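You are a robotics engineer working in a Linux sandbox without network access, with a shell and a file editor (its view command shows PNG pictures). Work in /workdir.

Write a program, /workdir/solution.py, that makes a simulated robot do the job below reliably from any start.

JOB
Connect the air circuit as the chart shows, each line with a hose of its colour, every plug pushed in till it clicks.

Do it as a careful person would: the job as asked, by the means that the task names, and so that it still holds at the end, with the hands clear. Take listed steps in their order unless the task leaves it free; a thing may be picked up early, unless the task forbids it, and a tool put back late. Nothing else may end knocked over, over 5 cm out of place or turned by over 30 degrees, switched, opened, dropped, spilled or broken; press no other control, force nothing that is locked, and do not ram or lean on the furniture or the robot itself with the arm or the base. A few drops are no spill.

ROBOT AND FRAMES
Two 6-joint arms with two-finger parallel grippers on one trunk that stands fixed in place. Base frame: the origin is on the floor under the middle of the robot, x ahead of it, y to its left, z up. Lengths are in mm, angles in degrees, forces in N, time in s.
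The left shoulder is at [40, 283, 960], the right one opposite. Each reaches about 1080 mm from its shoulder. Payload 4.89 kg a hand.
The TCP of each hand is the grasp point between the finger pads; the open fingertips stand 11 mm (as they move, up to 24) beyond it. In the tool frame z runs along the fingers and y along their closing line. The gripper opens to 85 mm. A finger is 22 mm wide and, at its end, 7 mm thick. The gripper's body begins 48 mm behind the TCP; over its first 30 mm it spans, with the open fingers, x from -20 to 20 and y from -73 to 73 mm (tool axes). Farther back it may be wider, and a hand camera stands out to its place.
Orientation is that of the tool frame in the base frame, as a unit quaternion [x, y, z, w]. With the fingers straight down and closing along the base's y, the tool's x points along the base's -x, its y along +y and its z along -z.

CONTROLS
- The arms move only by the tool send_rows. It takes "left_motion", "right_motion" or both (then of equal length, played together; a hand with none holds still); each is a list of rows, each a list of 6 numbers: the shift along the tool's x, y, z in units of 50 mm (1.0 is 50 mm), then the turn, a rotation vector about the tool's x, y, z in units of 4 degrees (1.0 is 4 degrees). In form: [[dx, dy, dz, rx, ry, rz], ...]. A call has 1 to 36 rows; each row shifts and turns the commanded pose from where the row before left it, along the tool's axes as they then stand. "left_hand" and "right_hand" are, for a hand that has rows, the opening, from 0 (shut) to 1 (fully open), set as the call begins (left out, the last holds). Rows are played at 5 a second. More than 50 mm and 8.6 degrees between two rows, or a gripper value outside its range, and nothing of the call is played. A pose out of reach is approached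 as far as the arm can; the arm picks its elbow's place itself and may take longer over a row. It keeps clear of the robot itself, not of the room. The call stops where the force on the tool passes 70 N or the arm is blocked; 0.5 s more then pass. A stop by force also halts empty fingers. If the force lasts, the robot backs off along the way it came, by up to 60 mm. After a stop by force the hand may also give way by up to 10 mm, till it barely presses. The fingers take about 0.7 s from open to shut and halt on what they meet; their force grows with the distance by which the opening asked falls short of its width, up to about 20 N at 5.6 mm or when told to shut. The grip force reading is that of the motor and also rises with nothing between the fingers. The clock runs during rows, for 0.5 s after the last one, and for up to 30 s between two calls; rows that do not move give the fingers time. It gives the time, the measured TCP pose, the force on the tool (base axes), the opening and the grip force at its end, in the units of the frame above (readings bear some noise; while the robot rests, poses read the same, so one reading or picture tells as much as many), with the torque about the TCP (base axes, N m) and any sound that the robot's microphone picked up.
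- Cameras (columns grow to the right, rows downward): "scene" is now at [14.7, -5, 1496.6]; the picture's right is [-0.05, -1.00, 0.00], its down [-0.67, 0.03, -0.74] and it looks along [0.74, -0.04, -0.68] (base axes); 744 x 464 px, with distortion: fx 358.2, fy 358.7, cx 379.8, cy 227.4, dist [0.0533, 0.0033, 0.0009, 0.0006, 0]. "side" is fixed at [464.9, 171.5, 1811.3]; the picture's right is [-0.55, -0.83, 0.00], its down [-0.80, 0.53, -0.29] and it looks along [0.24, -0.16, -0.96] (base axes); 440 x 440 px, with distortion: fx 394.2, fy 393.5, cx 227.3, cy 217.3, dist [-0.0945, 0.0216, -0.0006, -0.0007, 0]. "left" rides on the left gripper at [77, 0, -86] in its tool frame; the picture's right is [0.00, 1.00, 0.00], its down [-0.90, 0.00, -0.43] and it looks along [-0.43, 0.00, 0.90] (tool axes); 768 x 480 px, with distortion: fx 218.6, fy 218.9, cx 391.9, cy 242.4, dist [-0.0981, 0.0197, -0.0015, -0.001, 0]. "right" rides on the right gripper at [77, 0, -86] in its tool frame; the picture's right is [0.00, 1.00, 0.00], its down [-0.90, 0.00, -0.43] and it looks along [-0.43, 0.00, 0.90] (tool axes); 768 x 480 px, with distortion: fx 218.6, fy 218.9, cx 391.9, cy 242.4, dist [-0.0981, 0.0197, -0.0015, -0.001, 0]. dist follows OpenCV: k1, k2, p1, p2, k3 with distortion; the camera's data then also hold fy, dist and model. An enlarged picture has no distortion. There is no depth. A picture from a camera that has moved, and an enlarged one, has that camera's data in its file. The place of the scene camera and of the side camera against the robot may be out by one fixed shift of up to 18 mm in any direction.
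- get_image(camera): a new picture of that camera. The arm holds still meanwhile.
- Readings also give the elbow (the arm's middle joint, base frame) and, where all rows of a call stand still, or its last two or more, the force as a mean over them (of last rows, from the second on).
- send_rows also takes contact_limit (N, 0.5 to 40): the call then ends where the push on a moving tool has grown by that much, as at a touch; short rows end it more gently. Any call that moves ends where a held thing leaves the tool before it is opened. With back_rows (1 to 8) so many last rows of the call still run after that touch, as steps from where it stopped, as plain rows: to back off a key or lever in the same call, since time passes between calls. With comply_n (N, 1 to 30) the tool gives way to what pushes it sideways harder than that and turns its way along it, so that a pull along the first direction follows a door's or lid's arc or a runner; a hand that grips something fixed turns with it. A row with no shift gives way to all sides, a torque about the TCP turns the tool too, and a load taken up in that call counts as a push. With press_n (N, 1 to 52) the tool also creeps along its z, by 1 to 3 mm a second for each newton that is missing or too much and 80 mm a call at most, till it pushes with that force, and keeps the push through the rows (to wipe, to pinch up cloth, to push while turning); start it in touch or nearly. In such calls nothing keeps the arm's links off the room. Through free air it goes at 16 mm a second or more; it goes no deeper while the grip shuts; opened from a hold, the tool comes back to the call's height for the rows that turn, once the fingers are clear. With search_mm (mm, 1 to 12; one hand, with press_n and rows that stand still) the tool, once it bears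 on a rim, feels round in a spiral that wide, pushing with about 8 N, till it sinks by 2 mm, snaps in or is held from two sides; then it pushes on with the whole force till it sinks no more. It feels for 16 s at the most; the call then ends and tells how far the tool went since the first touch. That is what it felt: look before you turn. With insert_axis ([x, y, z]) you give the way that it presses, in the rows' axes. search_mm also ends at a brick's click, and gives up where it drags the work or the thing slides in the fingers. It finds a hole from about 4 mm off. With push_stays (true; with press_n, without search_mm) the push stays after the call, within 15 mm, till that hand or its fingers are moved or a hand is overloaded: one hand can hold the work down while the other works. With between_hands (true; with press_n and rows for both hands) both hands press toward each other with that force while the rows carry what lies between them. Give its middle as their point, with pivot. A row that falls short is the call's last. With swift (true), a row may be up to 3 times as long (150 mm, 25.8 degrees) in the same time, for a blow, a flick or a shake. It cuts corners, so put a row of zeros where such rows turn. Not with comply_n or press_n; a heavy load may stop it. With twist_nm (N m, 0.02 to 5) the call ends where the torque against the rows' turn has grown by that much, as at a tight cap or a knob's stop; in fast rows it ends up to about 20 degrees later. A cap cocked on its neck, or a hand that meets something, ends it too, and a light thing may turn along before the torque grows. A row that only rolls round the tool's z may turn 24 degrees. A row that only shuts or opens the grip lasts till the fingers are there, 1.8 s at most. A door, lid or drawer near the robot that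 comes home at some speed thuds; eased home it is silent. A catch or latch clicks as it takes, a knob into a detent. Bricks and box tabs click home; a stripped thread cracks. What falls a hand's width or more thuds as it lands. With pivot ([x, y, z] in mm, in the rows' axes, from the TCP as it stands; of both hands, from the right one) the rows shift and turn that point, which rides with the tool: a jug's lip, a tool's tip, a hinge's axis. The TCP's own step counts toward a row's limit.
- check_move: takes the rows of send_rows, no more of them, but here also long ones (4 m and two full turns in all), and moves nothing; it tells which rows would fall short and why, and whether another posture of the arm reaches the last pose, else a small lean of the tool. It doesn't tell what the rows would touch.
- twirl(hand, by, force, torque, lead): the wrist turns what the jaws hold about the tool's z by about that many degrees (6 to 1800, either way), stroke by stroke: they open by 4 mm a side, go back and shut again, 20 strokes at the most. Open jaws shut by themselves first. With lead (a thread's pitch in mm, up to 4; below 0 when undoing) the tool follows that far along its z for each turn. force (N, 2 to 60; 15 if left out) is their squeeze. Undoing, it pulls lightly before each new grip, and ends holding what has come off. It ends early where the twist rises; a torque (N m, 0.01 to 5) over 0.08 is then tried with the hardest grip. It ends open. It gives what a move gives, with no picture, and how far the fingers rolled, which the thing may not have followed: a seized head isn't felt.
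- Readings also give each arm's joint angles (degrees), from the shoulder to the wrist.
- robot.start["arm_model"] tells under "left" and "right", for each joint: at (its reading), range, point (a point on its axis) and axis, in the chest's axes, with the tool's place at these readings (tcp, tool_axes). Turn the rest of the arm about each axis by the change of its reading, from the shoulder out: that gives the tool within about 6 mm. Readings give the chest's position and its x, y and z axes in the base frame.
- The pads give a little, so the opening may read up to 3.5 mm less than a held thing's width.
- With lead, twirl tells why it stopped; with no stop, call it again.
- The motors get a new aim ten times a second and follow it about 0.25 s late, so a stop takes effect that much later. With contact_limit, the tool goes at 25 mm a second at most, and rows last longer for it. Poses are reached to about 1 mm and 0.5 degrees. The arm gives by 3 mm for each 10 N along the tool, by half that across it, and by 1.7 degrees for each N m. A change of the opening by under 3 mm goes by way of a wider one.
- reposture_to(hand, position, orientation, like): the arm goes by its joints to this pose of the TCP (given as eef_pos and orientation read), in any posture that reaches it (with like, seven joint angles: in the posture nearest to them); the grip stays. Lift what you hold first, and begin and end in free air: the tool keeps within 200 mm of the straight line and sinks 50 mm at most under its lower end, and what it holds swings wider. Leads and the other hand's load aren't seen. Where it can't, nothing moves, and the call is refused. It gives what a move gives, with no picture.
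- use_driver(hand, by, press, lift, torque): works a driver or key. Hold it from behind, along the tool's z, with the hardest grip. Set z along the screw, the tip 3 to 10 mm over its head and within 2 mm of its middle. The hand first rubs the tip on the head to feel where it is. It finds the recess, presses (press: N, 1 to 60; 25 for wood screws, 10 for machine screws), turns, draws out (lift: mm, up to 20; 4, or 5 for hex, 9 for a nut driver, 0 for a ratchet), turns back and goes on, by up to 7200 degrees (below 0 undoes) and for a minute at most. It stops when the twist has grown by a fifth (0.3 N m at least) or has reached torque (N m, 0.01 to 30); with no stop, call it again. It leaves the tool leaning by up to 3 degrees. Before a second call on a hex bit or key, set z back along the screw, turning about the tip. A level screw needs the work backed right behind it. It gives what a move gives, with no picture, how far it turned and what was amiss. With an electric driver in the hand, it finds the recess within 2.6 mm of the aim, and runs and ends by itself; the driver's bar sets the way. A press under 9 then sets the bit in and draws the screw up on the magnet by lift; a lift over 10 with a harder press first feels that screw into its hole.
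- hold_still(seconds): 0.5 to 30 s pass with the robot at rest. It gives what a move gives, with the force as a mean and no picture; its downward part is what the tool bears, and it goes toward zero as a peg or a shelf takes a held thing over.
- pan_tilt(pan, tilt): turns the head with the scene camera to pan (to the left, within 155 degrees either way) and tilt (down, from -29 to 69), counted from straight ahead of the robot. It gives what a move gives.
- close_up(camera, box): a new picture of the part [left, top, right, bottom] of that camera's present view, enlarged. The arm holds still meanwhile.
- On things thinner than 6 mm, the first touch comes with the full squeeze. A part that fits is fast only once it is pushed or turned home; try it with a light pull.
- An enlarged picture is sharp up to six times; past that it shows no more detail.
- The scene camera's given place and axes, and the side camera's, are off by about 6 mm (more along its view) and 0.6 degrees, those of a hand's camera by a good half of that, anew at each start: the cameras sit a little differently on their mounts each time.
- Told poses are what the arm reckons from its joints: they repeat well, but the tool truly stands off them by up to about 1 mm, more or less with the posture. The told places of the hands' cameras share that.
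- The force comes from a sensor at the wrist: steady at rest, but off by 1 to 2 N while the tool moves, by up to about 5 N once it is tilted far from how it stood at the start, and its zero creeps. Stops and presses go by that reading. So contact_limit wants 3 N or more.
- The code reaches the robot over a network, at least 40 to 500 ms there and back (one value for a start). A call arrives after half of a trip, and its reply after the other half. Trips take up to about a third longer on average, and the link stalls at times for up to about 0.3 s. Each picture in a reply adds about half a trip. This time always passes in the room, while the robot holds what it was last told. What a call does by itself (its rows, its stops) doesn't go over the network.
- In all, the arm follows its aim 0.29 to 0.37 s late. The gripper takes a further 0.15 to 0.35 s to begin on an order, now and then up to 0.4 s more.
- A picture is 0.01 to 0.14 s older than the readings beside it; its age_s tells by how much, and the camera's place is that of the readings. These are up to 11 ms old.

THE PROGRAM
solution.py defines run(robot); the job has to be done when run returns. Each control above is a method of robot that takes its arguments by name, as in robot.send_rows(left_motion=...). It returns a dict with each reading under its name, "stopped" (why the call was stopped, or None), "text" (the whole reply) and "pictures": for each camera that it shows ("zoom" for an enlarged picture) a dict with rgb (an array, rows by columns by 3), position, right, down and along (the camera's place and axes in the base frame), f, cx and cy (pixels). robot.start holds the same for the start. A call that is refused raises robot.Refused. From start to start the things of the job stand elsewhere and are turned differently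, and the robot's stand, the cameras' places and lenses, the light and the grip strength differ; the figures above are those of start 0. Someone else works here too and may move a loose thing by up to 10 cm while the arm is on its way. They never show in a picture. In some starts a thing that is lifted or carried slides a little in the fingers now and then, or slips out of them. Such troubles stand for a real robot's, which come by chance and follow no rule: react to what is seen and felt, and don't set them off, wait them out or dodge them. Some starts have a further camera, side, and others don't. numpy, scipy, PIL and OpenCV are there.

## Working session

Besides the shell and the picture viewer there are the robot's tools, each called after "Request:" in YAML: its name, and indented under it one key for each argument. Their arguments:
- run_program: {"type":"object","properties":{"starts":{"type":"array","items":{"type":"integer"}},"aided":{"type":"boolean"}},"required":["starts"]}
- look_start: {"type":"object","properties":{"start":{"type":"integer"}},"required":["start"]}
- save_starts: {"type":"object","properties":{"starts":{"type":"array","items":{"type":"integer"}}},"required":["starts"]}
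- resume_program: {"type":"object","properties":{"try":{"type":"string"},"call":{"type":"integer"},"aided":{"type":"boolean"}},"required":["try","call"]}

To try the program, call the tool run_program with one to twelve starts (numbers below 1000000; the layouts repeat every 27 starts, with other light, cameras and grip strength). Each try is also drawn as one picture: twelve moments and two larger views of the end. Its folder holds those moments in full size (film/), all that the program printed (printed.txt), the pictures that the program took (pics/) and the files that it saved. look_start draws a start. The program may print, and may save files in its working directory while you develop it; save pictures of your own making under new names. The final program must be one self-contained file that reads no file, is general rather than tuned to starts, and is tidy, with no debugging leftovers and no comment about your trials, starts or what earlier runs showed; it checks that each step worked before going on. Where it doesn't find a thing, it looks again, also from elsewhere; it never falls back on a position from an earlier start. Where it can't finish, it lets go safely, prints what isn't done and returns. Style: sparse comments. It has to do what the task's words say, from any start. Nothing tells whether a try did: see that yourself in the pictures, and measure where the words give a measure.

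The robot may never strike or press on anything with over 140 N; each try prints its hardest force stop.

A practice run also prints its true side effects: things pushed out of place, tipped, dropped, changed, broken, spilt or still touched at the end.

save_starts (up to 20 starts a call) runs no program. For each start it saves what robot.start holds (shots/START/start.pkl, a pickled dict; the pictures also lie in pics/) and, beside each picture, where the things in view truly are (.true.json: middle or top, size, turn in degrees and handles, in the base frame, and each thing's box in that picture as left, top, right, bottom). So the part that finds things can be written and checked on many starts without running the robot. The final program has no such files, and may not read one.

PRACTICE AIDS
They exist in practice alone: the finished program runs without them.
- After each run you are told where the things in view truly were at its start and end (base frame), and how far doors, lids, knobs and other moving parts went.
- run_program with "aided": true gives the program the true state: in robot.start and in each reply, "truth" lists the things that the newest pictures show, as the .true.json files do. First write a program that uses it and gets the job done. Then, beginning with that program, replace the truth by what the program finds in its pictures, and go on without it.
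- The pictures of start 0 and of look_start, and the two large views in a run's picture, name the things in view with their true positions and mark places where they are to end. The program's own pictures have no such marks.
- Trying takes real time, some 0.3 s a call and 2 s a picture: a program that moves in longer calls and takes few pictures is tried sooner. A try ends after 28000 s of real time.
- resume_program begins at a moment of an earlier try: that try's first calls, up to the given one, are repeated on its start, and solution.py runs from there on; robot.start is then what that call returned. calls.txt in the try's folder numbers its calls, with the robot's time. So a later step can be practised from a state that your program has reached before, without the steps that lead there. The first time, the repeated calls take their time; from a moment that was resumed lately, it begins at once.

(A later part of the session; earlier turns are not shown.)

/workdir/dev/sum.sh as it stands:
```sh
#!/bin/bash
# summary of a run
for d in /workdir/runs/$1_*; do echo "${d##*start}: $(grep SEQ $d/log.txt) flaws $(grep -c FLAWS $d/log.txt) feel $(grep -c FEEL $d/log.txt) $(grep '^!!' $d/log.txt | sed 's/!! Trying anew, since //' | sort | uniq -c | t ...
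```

```bash
cd /workdir; cat src/d_plan.py
```

```text
# ---------------------------------------------------------------- planning

PLUG_OPENING, HOSE_OPENING = 21.0, 13.0
RAKE_LEAN = 25.0
SEATED = -COLLAR_END
FULL_LENGTH = HOSE_LENGTH - 2 * BOOT_END
KNEE = -55.0  # where the hose of a seated plug turns aside
FLAT = np.array([1.0, 1.0, 0.0])


@dataclass(eq=False)
class Move:
    """connect: a plug goes to a port. shift, unplug: the grasp is led to a goal. rake, nudge: shut fingers push."""
    kind: str
    cost: float
    arm: Arm
    hose: Hose
    plug: Plug
    grasp: np.ndarray
    goal: np.ndarray = None
    port: int = None

    @property
    def pushes(self):
        return self.kind in ("rake", "nudge")

    @property
    def opening(self):
        return 0.0 if self.pushes else PLUG_OPENING if self.plug else HOSE_OPENING


@dataclass
class Lays:
    """Ways in which a hose lies or might lie: both plugs (2, n, 3), their yaws (2, n), the line (n, k, 3)."""
    plugs: np.ndarray
    yaws: np.ndarray
    line: np.ndarray
    doubt: float = 0.0


class Clutter:
    """Balls (x, y, z, radius) that are in the way."""

    def __init__(self, parts):
        self.balls = np.vstack([np.zeros((2, 4))] + parts)
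        self.tree = cKDTree(self.balls[:, :2])

    def room(self, points):
        return self.tree.query(points[..., :2])[0]

    def finger_gaps(self, points, yaws, lean, opening):
        """The room that is left round a hand that takes something at each of the points."""
        count = len(self.balls) if len(points) < 10 else min(len(self.balls), 24)
        balls = self.balls[self.tree.query(points[:, :2], count)[1]]
        d = (balls[..., :3] - points[:, None]) @ np.stack([heading(yaws), heading(yaws + 90), 0 * points + UP], 2)
        height = d[..., 2] + balls[..., 3] + 4
        along, across = d[..., 0] + d[..., 2] * np.tan(np.radians(lean)), np.abs(d[..., 1])
        wide = opening / 2 + np.interp(height, (6, 8, 38, 46, 50, 95), (7, 13.5, 13.5, 29, 32, 54))
        thick = np.interp(height, (38, 42, 58, 62), (11, 14, 14, 20))
        fingers = np.maximum(np.maximum(np.abs(along) - thick, across - wide) - balls[..., 3], -3 * height)
        camera = np.maximum(np.maximum(np.abs(along + 70) - 45, across - 30), 80 - 1.5 * lean - height)
        return np.minimum(fingers, camera).min(1)


def ramp(value, low, high):
    return np.clip((value - low) / (high - low), 0, 1)


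def span(a, b):
    return np.linalg.norm(a[..., :2] - b[..., :2], axis=-1)


def between(a, b, count):
    return np.linspace(*np.broadcast_arrays(a, b), count, axis=-2)


def plug_balls(plug):
    return np.c_[plug.at([-16, -8, 0, 8, 16, 25]), [5, 7, 7, 7, 6, 4]]


def hose_balls(hose, table):
    """Balls that fill a hose, and how far along it they lie from its first plug."""
    along = 5.0 * np.arange(len(hose.line)) - BOOT_END
    radii = HOSE_RADIUS + 3 * ramp(hose.line[:, 2] - table, 5, 15)
    balls = [np.c_[hose.line, radii]] + [plug_balls(plug) for plug in hose.ends]
    ends = [np.full(6, place) for place in (0, along[-1] - BOOT_END)[:len(hose.ends)]]
    return np.vstack(balls), np.concatenate([along] + ends)


def rail_balls(rail):
    rims = []
    for x0, x1, y0, y1, _, top in RAIL_BOXES:
        xs, ys = (np.linspace(a, b, int((b - a) / 9) + 2) for a, b in ((x0, x1), (y0, y1)))
        rims += [lattice([x0], ys, [top]), lattice(xs, [y0, y1], [top])]
    points = rail.world(np.vstack(rims))
    return np.c_[points, np.zeros(len(points))]


def trail(ends, start, goals, least, most):
    """Where the end of a hose comes to lie when its start is led to each of the goals, and how far it is pushed."""
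    ends, pushed = ends + 0 * goals + 0 * start, 0.0
    for share in np.linspace(0, 1, 14):
        d = (ends - start - share * (goals - start)) * FLAT
        length = np.linalg.norm(d, axis=1) + 1e-6
        change = np.clip(length, least, most) - length
        ends, pushed = ends + d * (change / length)[:, None], pushed + np.maximum(change, 0)
    return ends, pushed


def outward_yaw(rail, port, points):
    """The direction that the hose from this port takes at these points, counted on from its way out."""
    return rail.yaw + 180 + 1.25 * wrap(yaw_of(points - rail.port(port, KNEE)) - rail.yaw - 180)


def push_stance(rail, kind, grasp):
    """Where shut fingers begin: for a rake just behind the hose, for a nudge just over it."""
    x, y, _ = rail.local(grasp[:3])
    if kind == "rake":
        return stance(rail.world([min(x + 13.5, -5), y, 9.5 - PORT_HEIGHT]), rail.yaw, RAKE_LEAN)
    return stance(rail.world([x, y, 11.5 - PORT_HEIGHT]), grasp[3])


class Planner:
    """Picks the next move. Loose hoses are first laid out of the way, so that no loop comes to lie over them."""

    def __init__(self, job):
        self.job, self.rail = job, job.rail
        self.balls = {hose: hose_balls(hose, self.rail.table) for hose in job.hoses}
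        self.fixed = Clutter([rail_balls(self.rail)] + [plug_balls(plug) for plug in job.seated_plugs()])
        self.others = {hose: Clutter([self.balls[other][0] for other in job.hoses if other is not hose])
                       for hose in job.hoses}
        self.loose = [hose for hose in job.hoses if not hose.ports]
        self.begun = [hose for hose in job.hoses if len(hose.ports) == 1 and self.open_ports(hose)]
        self.loops = [ports for _, *ports in job.lines if all(port in job.seated for port in ports)]
        self.lays = {hose: self.lay_of(hose) for hose in self.loose + self.begun}

    def lay_of(self, hose):
        """How the hose lies; the end of its line stands in for a plug that is not seen."""
        ends = (hose.ends + [Plug(hose.colour, hose.line[-1], hose.yaw_at(len(hose.line) - 1))])[:2]
        yaws = np.array([end.yaw for end in ends], float)
        if hose.ports:
            free = int(ends[0].port is not None)
            line = hose.line[::1 if free else -1]
            turns = np.r_[self.rail.yaw + 180, yaw_of(np.diff(line[::3], axis=0)), yaws[free]]
            yaws[free] = np.unwrap(turns, period=360)[-1]
        return Lays(np.array([[end.pos] for end in ends]), yaws[:, None], hose.line[None])

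    def open_ports(self, hose):
        """The ports that a loose plug of this hose may go to, each with the other port of its line."""
        pairs = [pair for colour, *ports in self.job.lines if colour == hose.colour for pair in (ports, ports[::-1])]
        return [(a, b) for a, b in pairs if a not in self.job.seated
                and ([b] == hose.ports if hose.ports else b not in self.job.seated)]

    def around(self, hose, place):
        """All hoses, but for the part of this one round a place along it."""
        balls, along = self.balls[hose]
        return Clutter([self.others[hose].balls, balls[np.abs(along - place) > 42]])

    def place_of(self, hose, end):
        return end * (5.0 * len(hose.line) - 5 - 2 * BOOT_END)

    # ------------------------------------------------------------ costs

    def crowding(self, points, yaws, lean, opening, clutter, doubt=0.0):
        hard = self.fixed.finger_gaps(points, yaws, lean, opening)
        soft = clutter.finger_gaps(points, yaws, lean, opening)
        cost = np.interp(soft, (-20, -2, 2 + doubt / 4, 8 + doubt), (1500, 700, 100, 0)) + 80 * ramp(hard, 8 + doubt, 0)
        for place in self.job.setbacks:
            cost += 250 * (span(points, place) < 15)
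        return np.where(hard < 1.5, np.inf, cost)

    @staticmethod
    def strain(arm, points, yaws, lean):
        """The cost of reaching these poses; the yaws count as they are wound."""
        slack = arm.slack(points, yaws, lean)
        wound, room = arm.unwind(points, yaws, lean)
        across = ramp(-arm.side * points[..., 1], 0, 300)
        cost = 40 * ramp(slack, 80, 20) + 30 * ramp(room, 25, 4) + 20 * across
        return np.where((slack < 20) | (room < 4) | (np.abs(wound - yaws) > 1), np.inf, cost)

    def brink(self, points):
        x, y, _ = np.moveaxis(self.rail.local(points), -1, 0)
        return 500 * ramp(np.minimum(x - BENCH[0], np.minimum(y - BENCH[2], BENCH[3] - y) - 25), 32, -10)

    def sweep(self, hose, starts, ends):
        """The cost of drawing a plug over the bench, through other hoses."""
        touch = ramp(self.others[hose].room(between(starts, ends, 9)[:, 1:]), 22, 8).mean(1)
        return np.minimum(touch * span(starts, ends), 80)

    def intrusion(self, lays, ports):
        """How much a loose hose lies where the loop between these ports does; 1 and more within it."""
        middle, half = PORT_Y[ports].mean(), np.ptp(PORT_Y[ports]) / 2
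        depth, corner = 35 + 0.87 * np.sqrt(max(HOSE_LENGTH ** 2 / 4 - half ** 2, 0)), 55

        def outside(points):
            x, y, _ = np.moveaxis(self.rail.local(points), -1, 0)
            a, b = corner - x - depth, corner + np.abs(y - middle) - half - 8
            return np.hypot(np.maximum(a, 0), np.maximum(b, 0)) + np.minimum(np.maximum(a, b), 0) - corner

        line = outside(lays.line)
        touch = np.maximum(ramp(line.min(1), 12 + lays.doubt, -5), ramp(outside(lays.plugs).min(0), 30 + lays.doubt, 5))
        return touch + ramp(line, 12, -80).mean(1)

    def burial(self, hose, ports):
        return 600 * sum(self.intrusion(self.lays[other], ports)[0] for other in self.loose if other is not hose)

    def disorder(self, hose, lays):
        """The cost of a loose hose's lying where loops go, against other hoses or at the bench's edge."""
        twins = sum(other.colour == hose.colour for other in self.loose) > 1
        areas = [ports for colour, *ports in self.job.lines
                 if colour != hose.colour or twins or any(port in self.job.seated for port in ports)]
        room = self.others[hose].room(np.concatenate([lays.line, lays.plugs.swapaxes(0, 1)], 1))
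        return (sum(130 * self.intrusion(lays, ports) for ports in areas) + self.brink(lays.plugs).max(0)
                + 60 * ramp(room.min(1), 30, 8) + 200 * ramp(room, 36, 10).mean(1))

    def tail_cost(self, hose, points, tails, port, side):
        """What it costs that the other plug comes to lie where it does, once the first is in this port."""
        swing, bend = self.rail.port(port, -260)[None], self.rail.port(port, -100)[None]
        rests = trail(trail(tails, points, swing, 314, 314)[0], swing, bend, 256, 263)[0]
        squeeze = np.maximum(225 - span(between(points, bend, 6), tails[:, None]).min(1), 0)
        yaws = outward_yaw(self.rail, port, rests)
        aside = side * (self.rail.local(rests)[:, 1] - PORT_Y[port])
        crowding = self.crowding(rests, yaws, LEAN, PLUG_OPENING, self.others[hose], 22)
        return (np.minimum(0.5 * crowding, 350) + self.brink(rests) + self.sweep(hose, tails, rests)
                + 3 * squeeze + 400 * ramp(aside, 170, 0))

    def connections(self, hose, lays, end, clutter):
        """For each arm and port, the costs of connecting this end of the hose."""
        points, yaws = lays.plugs[end], lays.yaws[end]
        base = self.crowding(points, yaws, LEAN, PLUG_OPENING, clutter, lays.doubt)
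        if not hose.ports:
            base = base + 900 * len(self.begun) + sum(300 * self.intrusion(lays, ports) for ports in self.loops)
        for port, partner in self.open_ports(hose):
            side = np.sign(PORT_Y[partner] - PORT_Y[port])
            mouth = self.rail.port(port, SEATED)
            cost = base + 0.1 * span(points, mouth) + self.burial(hose, [port, partner])
            if not hose.ports:
                cost = cost + self.tail_cost(hose, points, lays.plugs[1 - end], port, side)
            for arm in self.job.arms:
                if port not in arm.mouths:
                    continue
                wound = arm.unwind(points, yaws, LEAN)[0]
                if hose.ports:
                    left = yaws - 180 - 180 * side
                    curl = 450 * (np.abs(wound - left) > 180) + np.maximum(np.abs(left) - 130, 0)
                else:
                    curl = 2.5 * np.maximum(np.abs(wound + 90 * side) - 70, 0)
                yield (cost + curl + self.strain(arm, points, wound, LEAN) + 120 * self.job.misses.count((arm, port))
                       + self.strain(arm, mouth, self.rail.yaw, LEAN)), arm, port, wound

    def trouble(self, hose, lays, connections):
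        """All that speaks against these lays of a hose, given the costs of connecting it from there."""
        worst = np.full(len(lays.line), 1600.0 if hose.ports else 600.0)
        prospects = np.min([worst] + list(connections), 0)
        return prospects + (self.brink(lays.plugs).max(0) if hose.ports else self.disorder(hose, lays))

    # ------------------------------------------------------------ moves

    def connects(self, hose):
        for end, plug in enumerate(hose.ends):
            if plug.port is None:
                clutter = self.around(hose, self.place_of(hose, end))
                for cost, arm, port, wound in self.connections(hose, self.lays[hose], end, clutter):
                    yield Move("connect", cost[0] + 400 * (len(hose.ends) < 2), arm, hose, plug,
                               stance(plug.pos, wound[0], LEAN), port=port)

    def resting_places(self):
        spots = lattice(np.arange(BENCH[0] + 37, 30, 20), np.arange(BENCH[2] + 60, BENCH[3] - 50, 30), [0])
        spots = self.rail.world(spots + (SLEEVE_RADIUS - PORT_HEIGHT) * UP)
        return spots[self.fixed.room(spots) > 55]

    def grasps(self, hose):
        """Plug (or None), point, place along the hose, yaw toward its second end and crowding of each grasp."""
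        def rated(plug, point, place, yaw):
            opening = PLUG_OPENING if plug else HOSE_OPENING
            cost = self.crowding(point[None], np.array([yaw]), 0, opening, self.around(hose, place))[0]
            return plug, point, place, yaw, cost + 40 * (plug is None)

        found = [rated(plug, plug.pos, self.place_of(hose, end), plug.yaw + 180 * (1 - end))
                 for end, plug in enumerate(hose.ends) if plug.port is None]
        for first in range(4, len(hose.line) - 4, 9):
            stretch = [rated(None, np.r_[hose.line[i, :2], self.rail.table + 5], 5.0 * i - BOOT_END, hose.yaw_at(i))
                       for i in range(first, min(first + 9, len(hose.line) - 4), 2)]
            found.append(min(stretch, key=lambda grasp: grasp[4]))
        return [grasp for grasp in found if grasp[4] < 500]

    def led(self, hose, point, place, yaw, goals):
        """How the hose lies once this point of it is led to each goal; the hand's turns and the cost of the way."""
        now = self.lays[hose]
        length = max(self.place_of(hose, 1), FULL_LENGTH * (len(hose.ends) < 2 and not hose.ports))
        arcs = np.abs(np.array([0, length]) - place)
        seated = [end for end, plug in enumerate(hose.ends) if plug.port is not None]
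        tail = seated[0] if seated else arcs.argmax()
        head = 1 - tail
        plugs, yaws = np.zeros((2, len(goals), 3)), np.zeros((2, len(goals)))
        cost = 0.05 * span(point, goals) + 0.5 * self.sweep(hose, point, goals)

        def drag(end):
            chord = span(now.plugs[end, 0], point)
            plugs[end], pushed = trail(now.plugs[end], point, goals, 0.95 * chord, max(chord, 0.97 * arcs[end]))
            yaws[end] = yaw_of(plugs[end] - goals)
            return 2 * np.maximum(pushed - 25, 0) + self.sweep(hose, now.plugs[end], plugs[end])

        if seated:
            knee, free = self.rail.port(hose.ports[0], KNEE), arcs[tail] + KNEE - SEATED
            reach = span(between(point, goals, 8), knee)
            cost += 2 * np.maximum(min(0.85 * free, reach[0, 0]) - reach.min(1) - 10, 0)
            cost[reach[:, -1] > free - 15] = np.inf
            plugs[tail], yaws[head] = now.plugs[tail], outward_yaw(self.rail, hose.ports[0], goals)
        else:
            cost += drag(tail)
            yaws[head] = yaws[tail] + 180
        turns = wrap(yaws[head] - yaw - 180 * tail)
        plugs[head] = goals + arcs[head] * heading(yaws[head])
        if arcs[head] < 190:
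            stir = plugs[head] - now.plugs[head]
            forward = np.maximum((stir * heading(yaws[head])).sum(1), 0)
            cost += ramp(arcs[head], 40, 170) * (0.3 * span(stir, 0 * stir) + forward + self.sweep(hose, now.plugs[head], plugs[head]))
        else:
            ahead = yaws[head].copy()
            cost += drag(head)
            yaws[head] = ahead + wrap(yaws[head] - ahead)
        line = np.concatenate([between(plugs[0], goals, 8), between(goals, plugs[1], 8)], 1)
        if min(arcs) < 60:
            line = between(plugs[0], plugs[1], 16)
        cost += ramp(arcs[head], 40, 170) * self.brink(plugs[head] - 30 * heading(self.rail.yaw))
        return Lays(plugs, yaws, line, 10.0), turns, cost + 0.1 * np.abs(turns)

    def shifts(self, hose, before):
        """For each grasp and arm the best place to lay the hose down; its cost is less what it gains."""
        places = self.resting_places()
        free = [end for end in (0, 1) if end >= len(hose.ends) or hose.ends[end].port is None]
        for plug, point, place, yaw, crowding in self.grasps(hose):
            goals = places[(span(places, point) > 25) & (span(places, point) < (800 if plug else 350))]
            lays, turns, way = self.led(hose, point, place, yaw, goals)
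            after = self.trouble(hose, lays, (option[0] for end in free
                                              for option in self.connections(hose, lays, end, self.others[hose])))
            opening = PLUG_OPENING if plug else HOSE_OPENING
            way += 0.3 * self.crowding(goals, yaw + turns, 0, opening, self.others[hose])
            for arm, back in itertools.product(self.job.arms, (0, 180)):
                wound = arm.unwind(point, yaw + back)[0]
                if self.fixed.finger_gaps(point[None], wound[None], 0, opening)[0] > 1.5:
                    cost = crowding + way + self.strain(arm, point, wound, 0) + self.strain(arm, goals, wound + turns, 0)
                    cost = 0.6 * cost + after - before + 30 * min(hose.covered, 2)
                    k = cost.argmin()
                    yield Move("shift", cost[k], arm, hose, plug, stance(point, wound), stance(goals[k], wound + turns[k]))

    def push(self, kind, cost, hose, grasp, stroke):
        start = push_stance(self.rail, kind, grasp)
        way, yaws = between(start[:3], start[:3] + stroke, 8), np.full(8, start[3])
        balls = self.others[hose].balls
        cost += self.crowding(way, yaws, start[4], 0, Clutter([balls[balls[:, 2] > self.rail.table + 14]])).max()
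        gaps = self.others[hose].finger_gaps(way, yaws, start[4], 0)
        cost += 100 * ramp(gaps[0], 3, -5) + 60 * ramp(gaps.min(), 5, -5)
        for arm in self.job.arms:
            yield Move(kind, cost + self.strain(arm, way, yaws, start[4]).max(), arm, hose, None, grasp,
                       grasp + stance(stroke, 0))

    def rakes(self, hose):
        for i in range(3, len(hose.line) - 3, 2):
            x, y, z = self.rail.local(hose.line[i])
            yaw, from_end = hose.yaw_at(i), 5 * min(i, len(hose.line) - i)
            if -48 < x < 10 and abs(y) < 380 and z < 12 - PORT_HEIGHT and abs(np.sin(np.radians(yaw))) > 0.7:
                stroke = -(x + 75) * heading(self.rail.yaw)
                squeeze = ramp(self.others[hose].room(hose.line[max(i - 14, 0):i + 15] + stroke), 30, 10).mean()
                cost = 250 + 8 * max(x + 24, 0) + 0.4 * abs(from_end - 40) + 200 * squeeze
                yield from self.push("rake", cost, hose, stance(hose.line[i], yaw), stroke)

    def nudges(self, hose):
        """A plug that lies against another hose is pushed on along its axis, out of its company."""
        for plug in hose.ends:
            stroke = 85 * heading(plug.yaw)
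            if plug.port is None and self.others[hose].room(plug.pos) < 22:
                cost = 480 + self.brink(plug.pos + stroke) + 200 * ramp(self.others[hose].room(plug.at(65)), 30, 10)
                for back in (0, 180):
                    yield from self.push("nudge", cost, hose, stance(plug.at(-42), wrap(plug.yaw + back)), stroke)

    def unplugs(self, hose, cost):
        for plug in hose.ends:
            for arm in self.job.arms:
                if plug.port in arm.mouths:
                    move = Move("unplug", cost + 250 * sum(span(plug.pos, place) < 15 for place in self.job.setbacks),
                                arm, hose, plug, stance(plug.pos, self.rail.yaw, LEAN))
                    move.goal = self.free_spot(move, move.grasp - stance(200 * heading(self.rail.yaw), 0))
                    yield move

    def best_move(self):
        def cheapest(moves, limit, bonus=lambda move: 0):
            return min((move for move in moves if move.cost < limit), key=lambda m: m.cost - bonus(m), default=None)

        hoses = [hose for hose in self.begun + self.loose if self.open_ports(hose)]
        astray = [hose for hose in self.job.hoses if len(hose.ports) == 1 < len(hose.ends) and hose not in hoses]
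        connects = [move for hose in hoses for move in self.connects(hose)]
        before = {hose: self.trouble(hose, self.lays[hose], ([move.cost] for move in connects if move.hose is hose))[0]
                  for hose in hoses}
        impatience = 40 * max(self.job.idle - (3 if self.begun else 10), 0)
        last_resorts = [move for hose in self.loose for move in (*self.rakes(hose), *self.nudges(hose))]
        last_resorts += [move for hose in self.begun
                         for move in (*self.rakes(hose), *self.unplugs(hose, 900 - 2 * impatience))]
        return (cheapest([move for hose in astray for move in self.unplugs(hose, 0)], 500)
                or cheapest(connects, 200 + impatience, lambda m: 0.3 * (before[m.hose] - m.cost) - 40 * min(m.hose.covered, 2))
                or cheapest([move for hose in hoses for move in self.shifts(hose, before[hose])], -40 - impatience)
                or cheapest(connects + last_resorts, np.inf))

    def free_spot(self, move, near):
        """Where to lay down what the hand holds."""
        goals = self.resting_places()
        for plug in move.hose.ends:
            if plug.port is not None and plug is not move.plug:
                knee = self.rail.port(plug.port, KNEE)
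                goals = goals[span(goals, knee) < max(span(move.grasp, knee), span(near, knee))]
        yaws = np.full(len(goals), near[3])
        cost = (self.crowding(goals, yaws, near[4], move.opening, self.others[move.hose], 10)
                + self.strain(move.arm, goals, yaws, near[4]) + span(goals, near[:3]))
        return stance(goals[cost.argmin()], *near[3:]) if np.isfinite(cost).any() else move.grasp
```

```bash
cd /workdir; cat src/e_job.py
```

```text
# ---------------------------------------------------------------- the job

PORT_GROUPS = ([0, 1, 2, 3], [4, 5, 6, 7], [8, 9])
TRAVEL_HEIGHT, CARRY_HEIGHT = 130.0, 66.0  # of the held point, over the bench
MOST_MOVES, MOST_IDLE = 90, 35


def around(point, x, y, z=0.0):
    return point + lattice([-x, x], [-y, y], [-z, z])


class Job:
    def __init__(self, robot):
        self.link = Link(robot)
        self.arms = [Arm(self.link, hand) for hand in HANDS]
        self.rail = self.seen_rail = self.scene = self.grey = None
        self.lines, self.hoses = [], []
        self.seated = {}
        self.setbacks, self.misses, self.idle = [], [], 0
        self.busy = self.arms[0]

    # ------------------------------------------------------------ getting about

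    def rise(self, arm):
        floor = (self.rail.table if self.rail else BENCH_HEIGHT) + TRAVEL_HEIGHT
        return arm.stance + stance(UP * max(0.0, floor - arm.stance[2]), 0)

    def travel(self, arm, goal, **options):
        """Takes an empty hand to the goal, over the top of everything."""
        self.turn_to(arm)
        start = self.rise(arm)
        over = goal + stance(UP * max(0.0, self.rail.table + TRAVEL_HEIGHT - goal[2]), 0)
        arm.move(start, over, goal, **options)
        if np.linalg.norm(arm.pose()[0] - arm.aim) > 12:
            arm.sync()
            raise Trouble(f"the {arm.hand} hand does not reach its place")

    def park(self, arm):
        goal = stance([450, 520 * arm.side, 1000], 0)
        if np.linalg.norm(arm.stance - goal) > 5:
            arm.steer_by(HOLD)
            arm.move(self.rise(arm), goal)

    def turn_to(self, arm):
        """Only one arm at a time is over the bench."""
        if arm is not self.busy:
            self.park(self.busy)
        self.busy = arm

    def camera_over(self, arm, point, yaw):
        """The stance that has the hand's camera at this point, or as near to it as the arm reaches."""
        point = point + tool_axes(yaw) @ (HOLD - arm.lens.pos)
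        while arm.slack(point, yaw) < 22:
            point -= 10 * heading(arm.pan(point))
        return stance(point, yaw)

    # ------------------------------------------------------------ first looks

    def scene_close_up(self, points):
        return self.link.close_up("scene", self.scene.project(points), self.scene)

    def locate_rail(self):
        for head in (None, (0, 42), (20, 42), (-20, 42), (0, 30), (0, 55)):
            if head:
                self.link.call("pan_tilt", pan=head[0], tilt=head[1])
            self.scene = self.link.picture("scene")
            for valve in valve_candidates(self.scene)[:3]:
                rail, match = find_rail(self.scene_close_up(around(valve, 65, 410, 40)), valve)
                if match > 0.5 and self.scene.shows(rail.world(lattice([-250, 0], [-550, 550], [-PORT_HEIGHT]))).all():
                    self.rail = self.seen_rail = rail
                    return
        raise Trouble("the valves were not found")

    def locate_chart(self):
        for y, half in ((0, 260), (30, 230), (0, 330), (100, 280), (-100, 280), (0, 420)):
            view = self.scene_close_up(self.rail.world(np.vstack([lattice([150], [y - half, y + half], [-40]),
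                                                                  lattice([330], [y - half, y + half], [260])])))
            self.lines = read_chart(view, view.scale(self.rail.world([290, 0, 100])))
            if self.lines:
                return
        self.lines = []
        raise Trouble("the chart could not be read")

    def calibrate(self, arm):
        """Corrects the hand's camera by the sight of its fingers over the bench."""
        best = 0.4
        for x, y in ((-260, 250), (-240, 420), (-260, 80)):
            self.travel(arm, stance(self.rail.world([x, y * arm.side, 110]), self.rail.yaw),
                        opening=FULL_OPENING, rest=3)
            view = arm.look(lattice([-14, 14], [-56, 56], [0]), in_tool=True)
            lens, match = fit_mount(view.placed(arm.told.pos, arm.told.axes))
            if match > best:
                best, arm.lens = match, arm.told.placed(lens.pos, lens.axes)
            if match > 0.65:
                return

    def look_at_ports(self, arm, lookout, ports):
        self.travel(arm, lookout, opening=FULL_OPENING, rest=3)
        ys = PORT_Y[ports]
        return arm.look(self.rail.world(lattice([-40, 25], [ys.min() - 35, ys.max() + 35], [-15, 15])))

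    def measure_ports(self, arm):
        """Finds the mouths of the ports that this arm reaches, as its own camera sees them."""
        for ports in PORT_GROUPS[::arm.side]:
            near = [port for port in ports if arm.slack(self.rail.port(port, SEATED), self.rail.yaw, LEAN) > 20]
            for back, aside in ((25, 0), (45, 15), (10, -15)) if near else ():
                lookout = stance(self.rail.world([-back, PORT_Y[near].mean() + aside, 46]), self.rail.yaw, LEAN)
                rail, match = fit_ports(self.look_at_ports(arm, lookout, ports), self.rail, ports)
                if match > 0.7:
                    arm.mouths.update({port: rail.port(port) for port in near})
                    arm.lookouts.append((lookout, ports, rail))
                    break

    def prepare(self):
        for arm in self.arms:
            self.park(arm)
        self.locate_rail()
        self.locate_chart()
        for arm in self.arms:
            self.calibrate(arm)
            self.measure_ports(arm)
        found = [(PORT_Y[port], mouth) for arm in self.arms for port, mouth in arm.mouths.items()]
        if len({y for y, _ in found}) < len(PORT_Y):
            raise Trouble("not all ports were found within reach")
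        way, origin = np.polyfit(*zip(*found), 1)
        self.rail = Rail(origin, yaw_of(way) - 90)

    # ------------------------------------------------------------ surveying the hoses

    @staticmethod
    def bench_strips(rail):
        edges = np.linspace(BENCH[2], BENCH[3], 4)
        return [rail.world(lattice([BENCH[0] - 10, 60], [a, b], [-PORT_HEIGHT, 10])) for a, b in zip(edges, edges[1:])]

    def top_sight(self, arm):
        """The bench as a hand's camera sees it from high above."""
        self.travel(arm, self.camera_over(arm, self.rail.world([-120, 20, 440]), 0.0), rest=3)
        return Sight(mosaic([arm.look(strip) for strip in self.bench_strips(self.rail)]), self.rail)

    def scene_sight(self):
        """The bench in the scene camera's pictures, which are lined up by the rail."""
        self.park(self.busy)
        view = mosaic([self.scene_close_up(strip) for strip in self.bench_strips(self.seen_rail)])
        return Sight(view.placed(view.pos + self.rail.origin - self.seen_rail.origin, view.axes), self.rail)

    def seated_plugs(self):
        return [seated_plug(self.rail, port, colour) for port, colour in self.seated.items()]

    def trace(self, sight):
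        return [hose for colour in COLOURS for hose in sight.find_hoses(
            colour, [plug for plug in self.seated_plugs() if plug.colour == colour],
            [hose for hose in self.hoses if hose.colour == colour])]

    def flaws(self, hoses):
        """How much these hoses differ from the whole ones that the chart calls for."""
        whole = [hose for hose in hoses if len(hose.ends) == 2 and 0.85 < 5 * len(hose.line) / HOSE_LENGTH < 1.3]
        wanted = [line[0] for line in self.lines]
        return (sum(max(wanted.count(c) - [hose.colour for hose in whole].count(c), 0) for c in COLOURS)
                + sum(len(hose.ports) == 2 and (hose.colour, *sorted(hose.ports)) not in self.lines for hose in whole))

    def survey(self):
        """Checks the plugs that are in, and traces the hoses; where that leaves doubts, from elsewhere too."""
        sight = self.top_sight(self.busy)
        doubts = {plug.port for plug in self.seated_plugs() if "pop" in self.link.heard or not sight.shows_seated(plug)}
        self.link.heard = ""
        if doubts:
            self.inspect(doubts)
            sight = self.top_sight(self.busy)
        other = next(arm for arm in self.arms if arm is not self.busy)
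        found = [self.trace(sight)]
        for look in (lambda: self.top_sight(other), self.scene_sight):
            if self.flaws(found[-1]):
                found.append(self.trace(look()))
        self.hoses = min(found, key=self.flaws)

    # ------------------------------------------------------------ taking hold

    def overlook(self, arm, grasp, opening):
        """A sight of the place of a grasp from straight above, or as nearly as the arm reaches."""
        self.travel(arm, self.camera_over(arm, grasp[:3] + 205 * UP, grasp[3]), opening=opening, rest=3)
        sight = Sight(arm.look(grasp[:3] + lattice([-65, 65], [-65, 65], [0]) @ turn(grasp[3]).T), self.rail)
        self.grey = sight.grey
        return sight

    @staticmethod
    def check_room(top, point, yaw, along, own, reach):
        """No other hose may lie between or under the fingers."""
        across = np.r_[np.arange(own, reach), -np.arange(own, reach)]
        spots = point + lattice(np.arange(*along), across, [0]) @ turn(yaw).T
        if sample(top.any, top.view.project(spots)).sum() > 20:
            raise Trouble("another hose is in the fingers' way")

    def hover(self, arm, grasp):
        goal = grasp - stance(55 * finger_way(*grasp[3:]), 0)
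        if np.linalg.norm(goal[:3] - arm.stance[:3]) < 20:
            arm.move(goal, rest=3)
        else:
            self.travel(arm, goal, rest=3)
        arm.settle(0.8)

    def aim_at_plug(self, move, top):
        """The plug's pose, from the sight above and a second one from between the fingers."""
        arm, colour = move.arm, move.hose.colour
        plugs = [plug for plug in top.find_plugs(colour, self.rail.table + SLEEVE_RADIUS)
                 if np.linalg.norm(plug.pos - move.plug.pos) < 30 and abs(wrap(plug.yaw - move.plug.yaw)) < 45]
        if not plugs:
            raise Trouble("the plug is not where it was seen")
        plug = min(plugs, key=lambda p: np.linalg.norm(p.pos - move.plug.pos))
        self.check_room(top, plug.pos, plug.yaw, (-15, 12), 9.5, 18)
        yaw = move.grasp[3] + wrap(plug.yaw - move.plug.yaw)
        self.hover(arm, stance(plug.pos, yaw, move.grasp[4]))
        near = Sight(arm.look(around(plug.pos, 22, 22, 10)), self.rail, top.grey)
        shots = [sight.sleeve_shot(colour, plug) for sight in (top, near)]
        sight_line = (plug.pos - top.view.pos) / (plug.pos - top.view.pos)[2]
        guesses = [plug.pose() + np.r_[rise * sight_line, 0, pitch] for rise in range(-2, 36, 2) for pitch in (-14, 0, 14)]
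        x = max(guesses, key=lambda g: outline_contrast(*shots[1], g, 7))
        x, _ = fit_outline(shots, x, (10, 6, 4, 3), (5, 5, 3, 10, 4), 0.025)
        if outline_contrast(*shots[1], x, 4) < 0.1:
            raise Trouble("the plug was not made out from near")
        x[2] = max(x[2], self.rail.table + SLEEVE_RADIUS)
        return stance(x[:3], yaw + wrap(x[3] - plug.yaw), move.grasp[4]), x[4]

    def aim_at_hose(self, colour, grasp, sight, reach):
        """The grasp, set onto the hose that this sight shows nearest to it."""
        point, yaw = np.r_[grasp[:2], self.rail.table + HOSE_RADIUS], grasp[3]
        trials = lattice(np.arange(-reach, reach + 0.1, 0.5), np.arange(-30, 31, 3))
        centres = point + trials[:, :1] * heading(yaw + 90)
        axes = np.stack([heading(yaw + trials[:, 1]), heading(yaw + trials[:, 1] + 90)], 1)
        inside, beside = (sample(sight.own[colour], sight.view.project(
            centres[:, None] + lattice(np.arange(-12, 13, 3), across) @ axes)).mean(1)
            for across in ([-2, 0, 2], [-5, -4, 4, 5]))
        k = (inside - 0.6 * beside - 0.015 * np.abs(trials[:, 0])).argmax()
        if inside[k] < 0.7:
            raise Trouble("the hose is not where it was seen")
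        return stance(centres[k] + 2 * UP, yaw + trials[k, 1])

    def descend(self, arm, grasp, short=2.0):
        if not arm.try_move(grasp, step=5, rest=2, contact_limit=8) and arm.stance[2] > grasp[2] + short:
            raise Trouble("the fingers came down on something")

    def take(self, move, planner):
        """Closes the fingers on the plug or hose. Gives the angle by which it points up."""
        arm, colour, pitch = move.arm, move.hose.colour, 0.0
        if move.kind == "unplug":
            return self.unplug(move)
        top = self.overlook(arm, move.grasp, move.opening)
        if move.plug:
            grasp, pitch = self.aim_at_plug(move, top)
        else:
            grasp = self.aim_at_hose(colour, move.grasp, top, 20)
            self.check_room(top, grasp[:3], grasp[3], (-11, 12), 6, 14)
            self.hover(arm, grasp)
            grasp = self.aim_at_hose(colour, grasp, Sight(arm.look(around(grasp[:3], 25, 25, 10)), self.rail, top.grey), 8)
            self.hover(arm, grasp)
        if planner.fixed.finger_gaps(grasp[None, :3], grasp[None, 3], grasp[4], move.opening)[0] < -1:
            raise Trouble("the rail is in the fingers' way")
        self.descend(arm, grasp)
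        self.close_on(arm, *((12.5, 17) if move.plug else (2, 9)))
        move.grasp = grasp
        return pitch

    @staticmethod
    def close_on(arm, least, most):
        if not least < arm.grip(0) < most:
            raise Trouble(f"the fingers closed on {arm.width():.1f} mm")

    def take_at_port(self, arm, port, x):
        grasp = self.facing(arm, port, x - 1)
        self.travel(arm, grasp + stance(50 * UP, 0), opening=PLUG_OPENING, rest=3)
        arm.settle()
        self.descend(arm, grasp)
        self.close_on(arm, 12.5, 17)

    def unplug(self, move):
        arm, port = move.arm, move.plug.port
        self.take_at_port(arm, port, SEATED)
        if not arm.try_move(self.facing(arm, port, -50), step=3, rest=2, contact_limit=16) or not self.holds(move):
            raise Trouble("the plug does not come out")
        del self.seated[port]
        move.grasp = move.goal

    def push(self, move):
        """Pushes a hose along with the shut fingers."""
        arm = move.arm
        start = push_stance(self.rail, move.kind, move.grasp)
        self.setbacks.append(start[:3])
        top = self.overlook(arm, stance((move.grasp[:3] + move.goal[:3]) / 2, start[3]), 0.0)
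        start = push_stance(self.rail, move.kind, self.aim_at_hose(move.hose.colour, move.grasp, top, 12))
        self.hover(arm, start)
        self.descend(arm, start, 7.0 if move.kind == "rake" else 3.0)
        arm.try_move(arm.stance + move.goal - move.grasp, step=10, contact_limit=8)

    def sleeve_in_hand(self, arm, colour, guess):
        """The pose of the held sleeve, in a frame in which it lies level at the origin if held as meant."""
        axes = tool_axes(0, LEAN)
        view = arm.look(around(HOLD, 20, 25, 12), in_tool=True)
        view = view.placed(axes @ (view.pos - HOLD), axes @ view.axes)
        shot = colour_scores(view.rgb, self.grey, 1.2)[colour], sleeve_outline(view, guess)
        trials = guess + lattice(np.arange(-14, 14.1, 1), [0], [0], [0], [-16, -8, 0, 8, 16])
        x = max(trials, key=lambda g: outline_contrast(*shot, g, 6) - 0.002 * np.abs(g - guess).sum())
        x, _ = fit_outline([shot], x, (9, 5, 4, 3), (8, 2, 0.05, 2, 2), 0.02, guess)
        if outline_contrast(*shot, x, 4) < 0.1:
            raise Trouble("the plug is not seen in the fingers")
        return x

    # ------------------------------------------------------------ carrying

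    @staticmethod
    def holds(move):
        return move.arm.width() > (10 if move.plug else 1.5)

    def carry(self, move, *stances):
        arrived = move.arm.try_move(*stances, step=15, rest=2, contact_limit=7)
        if not self.holds(move):
            raise Trouble("it slipped out of the fingers")
        if not arrived:
            raise Snag("the hose is held back")

    def lifted(self, arm, goal):
        """The first stance of a carry: up, and a little toward the goal, so that the hose stays slack."""
        way = (goal - arm.stance)[:3] * (1, 1, 0)
        way *= min(1, 15 / (np.linalg.norm(way) + 1))
        if self.rail.local(arm.stance[:3])[0] > -80:
            way = -5 * heading(self.rail.yaw)
        return stance(np.r_[(arm.stance[:3] + way)[:2], self.rail.table + CARRY_HEIGHT], *arm.stance[3:])

    def lay_down(self, move, goal):
        over = goal + stance(UP * (self.rail.table + CARRY_HEIGHT - goal[2]), 0)
        self.carry(move, self.lifted(move.arm, goal), over)
        move.arm.try_move(goal + stance(UP, 0), step=5, contact_limit=6)

    def put_back(self, move, goals):
        for goal in goals:
            with contextlib.suppress(Trouble):
                if self.holds(move):
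                    self.lay_down(move, goal)
                return

    def let_go(self, arm, opening):
        arm.steer_by(HOLD)
        for wider in (0, 15, 0):
            arm.grip(opening + wider)
            depth = max(self.rail.table + CARRY_HEIGHT - arm.stance[2], 15)
            if arm.try_move(arm.stance - stance(depth * finger_way(*arm.stance[3:]), 0), step=10, contact_limit=9):
                return

    # ------------------------------------------------------------ plugging in

    def facing(self, arm, port, x, lean=LEAN, z=0.0):
        return stance(arm.mouths[port] + x * heading(self.rail.yaw) + z * UP, self.rail.yaw, lean)

    def clicks(self, action, *stances, **options):
        before = self.link.heard.count("snap")
        action(*stances, **options)
        return self.link.heard.count("snap") > before

    def push_home(self, arm, port, lean):
        """Pushes a plug whose stem is in the port until it clicks."""
        for beyond in (2.5, 4.0, 5.5, 7.0):
            if self.clicks(arm.move, self.facing(arm, port, SEATED + beyond, lean), step=1.5, rest=2):
                return True
            if np.linalg.norm(arm.read("force")) > 16:
                break
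        return False

    def feel_home(self, arm):
        """Lets a plug that bears on the port's rim feel for the hole."""
        axis = (heading(self.rail.yaw) @ arm.aim_axes).tolist()
        clicked = self.clicks(arm.play, [STILL] * 5, press_n=12, search_mm=4, insert_axis=axis)
        arm.sync()
        return clicked

    def connect(self, move, pitch):
        arm, port, colour = move.arm, move.port, move.hose.colour
        taken = self.sleeve_in_hand(arm, colour, np.array([0, 0, 0, 0, pitch]))
        lean = LEAN - pitch
        gate = self.facing(arm, port, -90, lean, CARRY_HEIGHT - PORT_HEIGHT)
        self.carry(move, self.lifted(arm, gate), gate, self.facing(arm, port, -52, lean, 20), self.facing(arm, port, -44, lean))
        for _ in range(3):
            held = self.sleeve_in_hand(arm, colour, taken)
            tilt = held[4] - taken[4]
            lean = LEAN - pitch - (tilt if abs(tilt) > 3 else 0)
            if not -7 < held[0] < 4 or abs(lean - LEAN) > 14:
                raise Trouble("the plug sits badly in the fingers")
            arm.steer_by(HOLD + tool_axes(0, LEAN).T @ [held[0], held[1] / 2, 0])
            arm.move(self.facing(arm, port, -33.5, lean), step=6, rest=3)
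            arm.settle()
            entered = arm.try_move(self.facing(arm, port, -23, lean), step=1.5, rest=1, contact_limit=7)
            if self.holds(move) and (self.push_home(arm, port, lean) if entered else self.feel_home(arm)):
                self.seated[port] = colour
                self.setbacks, self.idle = [], 0
                return
            arm.move(arm.stance - stance((self.rail.local(arm.stance[:3])[0] + 44) * heading(self.rail.yaw), 0), step=4, rest=2)
            if not self.holds(move):
                raise Trouble("it slipped out of the fingers")
        self.misses.append((arm, port))
        raise Trouble(f"the plug does not go into {PORT_NAMES[port]}")

    def make(self, move, planner):
        arm, holding = move.arm, False
        place = move.grasp[:3]
        self.idle += 1
        try:
            if move.pushes:
                self.push(move)
            else:
                self.setbacks.append(place)
                pitch = self.take(move, planner)
                holding = True
                if move.kind == "connect":
                    self.connect(move, pitch)
                else:
                    self.lay_down(move, move.goal)
        except Trouble as trouble:
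            print(f"Trying anew, since {trouble}.")
            if holding:
                snagged = isinstance(trouble, Snag)
                self.put_back(move, [move.grasp] * 2 if snagged else [planner.free_spot(move, arm.stance), move.grasp])
        if arm.stance[2] < self.rail.table + 100:
            self.let_go(arm, move.opening)

    # ------------------------------------------------------------ checking

    def seat_depth(self, view, rail, port):
        """Where along the port's axis the sleeve of its plug stands, or None without one."""
        pose = np.r_[rail.port(port, SEATED), rail.yaw, 0]
        shot = Sight(view, self.rail).sleeve_shot(self.seated[port], seated_plug(rail, port, None))
        xs = np.arange(-16, 3, 0.25)
        contrasts = [outline_contrast(*shot, pose + np.r_[x * heading(rail.yaw), 0, 0], 2) for x in xs]
        return SEATED + xs[np.argmax(contrasts)] if max(contrasts) > 0.12 else None

    def reseat(self, arm, port, x):
        try:
            self.take_at_port(arm, port, x)
            arm.move(self.facing(arm, port, SEATED + 2), step=1.5, rest=2)
        except Trouble as trouble:
            print(f"Trying anew, since {trouble}.")
        self.let_go(arm, PLUG_OPENING)

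    def inspect(self, ports):
        """Looks at these plugs from near and pushes in those that stand out. Gives those not seen to be home."""
        ports = set(ports)
        for arm in self.arms:
            for lookout, group, rail in arm.lookouts:
                for attempt in range(4):
                    due = [port for port in group if port in ports and port in arm.mouths]
                    if not due:
                        break
                    view = self.look_at_ports(arm, lookout, group)
                    for port in due:
                        x = self.seat_depth(view, rail, port)
                        if x is None:
                            del self.seated[port]
                        if x is None or x > SEATED - 1.5:
                            ports.remove(port)
                        elif attempt < 3:
                            self.reseat(arm, port, x)
        return ports

    # ------------------------------------------------------------ the whole

    def missing(self):
        return [f"{colour} from {PORT_NAMES[a]} to {PORT_NAMES[b]}" for colour, a, b in self.lines
                if a not in self.seated or b not in self.seated]

    def step(self):
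        """Makes one move; true when the job is done."""
        if not self.missing():
            for port in self.inspect(self.seated):
                print(f"Not done: the plug in {PORT_NAMES[port]} stands out.")
            return not self.missing()
        self.survey()
        planner = Planner(self)
        move = planner.best_move()
        if move is None:
            raise Trouble("no hose can be taken")
        self.make(move, planner)
        return False

    def work(self):
        self.prepare()
        for _ in range(MOST_MOVES):
            try:
                if self.idle > MOST_IDLE or self.step():
                    return
            except Trouble as trouble:
                print(f"Trying anew, since {trouble}.")
                self.idle += 5

    def withdraw(self):
        for arm in self.arms:
            with contextlib.suppress(Trouble):
                if arm.opening == 0:
                    arm.grip(PLUG_OPENING)
                self.park(arm)


def run(robot):
    job = Job(robot)
    try:
        job.work()
    except Trouble as trouble:
        print(f"Stopped, since {trouble}.")
    job.withdraw()
    for line in job.missing():
        print(f"Not done: {line}.")
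```

```bash
cd /workdir; dev/sum.sh 014; grep -h "seat " runs/014_*/log.txt | awk '{print $NF}' | sort -n | uniq -c; for s in 6 0 12; do echo == $s; grep -E "seat|FEEL" runs/014_start$s/log.txt | cut -c1-150; done
```

```text
0: [1323] SEQ ssCCCChhhsCCCsgCCC flaws 15 feel 1  
12: [1413] SEQ sCCCCssCsssssssssuCggggCsCCCC flaws 0 feel 2   1 heard: pop;
15: [1062] SEQ ssCCsCChCCCCshhCC flaws 0 feel 0  
16: [914] SEQ sCCCCCCCCCC flaws 3 feel 0  
20: [859] SEQ hshCCCCsshhCCCCCC flaws 0 feel 1  
25: [886] SEQ CCCCssCChCChCgC flaws 0 feel 0  
4: [727] SEQ hCCssCCCCCCCC flaws 0 feel 1  
6: [1032] SEQ ssCChhsCCCCCCsCC flaws 0 feel 0  
      3 -17.0
      8 -16.75
     17 -16.5
     35 -16.25
     24 -16.0
     14 -15.75
     10 -15.5
      1 -15.0
== 6
[934]   seat 0 -15.5
[934]   seat 1 -16.0
[934]   seat 2 -17.0
[957]   seat 3 -16.5
[982]   seat 2 -16.5
[1005]   seat 3 -16.25
[1007]   seat 2 -16.25
[1011]   seat 4 -16.25
[1023]   seat 8 -15.5
[1023]   seat 9 -16.0
[1027]   seat 5 -16.25
[1027]   seat 6 -16.0
[1027]   seat 7 -16.0
== 0
[985]   FEEL True [-1.7  1.2  1.4] rst touch: [6.7, -0.2, 1.0]
[1106]   seat 0 -15.75
[1106]   seat 1 -16.0
[1106]   seat 2 -16.0
[1106]   seat 3 -16.75
[1132]   seat 3 -16.25
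[1135]   seat 4 -16.75
[1158]   seat 5 -16.5
[1179]   seat 6 -17.0
[1204]   seat 4 -16.5
[1226]   seat 5 -16.25
[1226]   seat 6 -16.25
[1228]   seat 4 -16.25
[1239]   seat 8 -16.25
[1239]   seat 9 -16.25
[1243]   seat 7 -16.75
[1268]   seat 7 -16.5
[1293]   seat 7 -16.5
[1318]   seat 7 -16.25
== 12
[164]   FEEL True [0.1 0.4 0.8]  the first touch: [7.1, -0.1, 1.3]
[772]   seat 1 -16.0
[772]   seat 3 -16.0
[776]   seat 4 -16.0
[776]   seat 5 -16.0
[1032]   FEEL True [-0.8 -0.9 -0.2] the first touch: [7.0, -0.2, 1.2]
[1311]   seat 0 -15.75
[1311]   seat 1 -16.25
[1311]   seat 2 -16.5
[1330]   seat 3 -15.75
[1332]   seat 2 -16.25
[1336]   seat 4 -16.25
[1336]   seat 5 -16.5
[1355]   seat 6 -17.0
[1374]   seat 7 -16.25
[1376]   seat 5 -16.25
[1376]   seat 6 -16.25
[1387]   seat 8 -15.75
[1387]   seat 9 -16.5
[1409]   seat 9 -16.25
```

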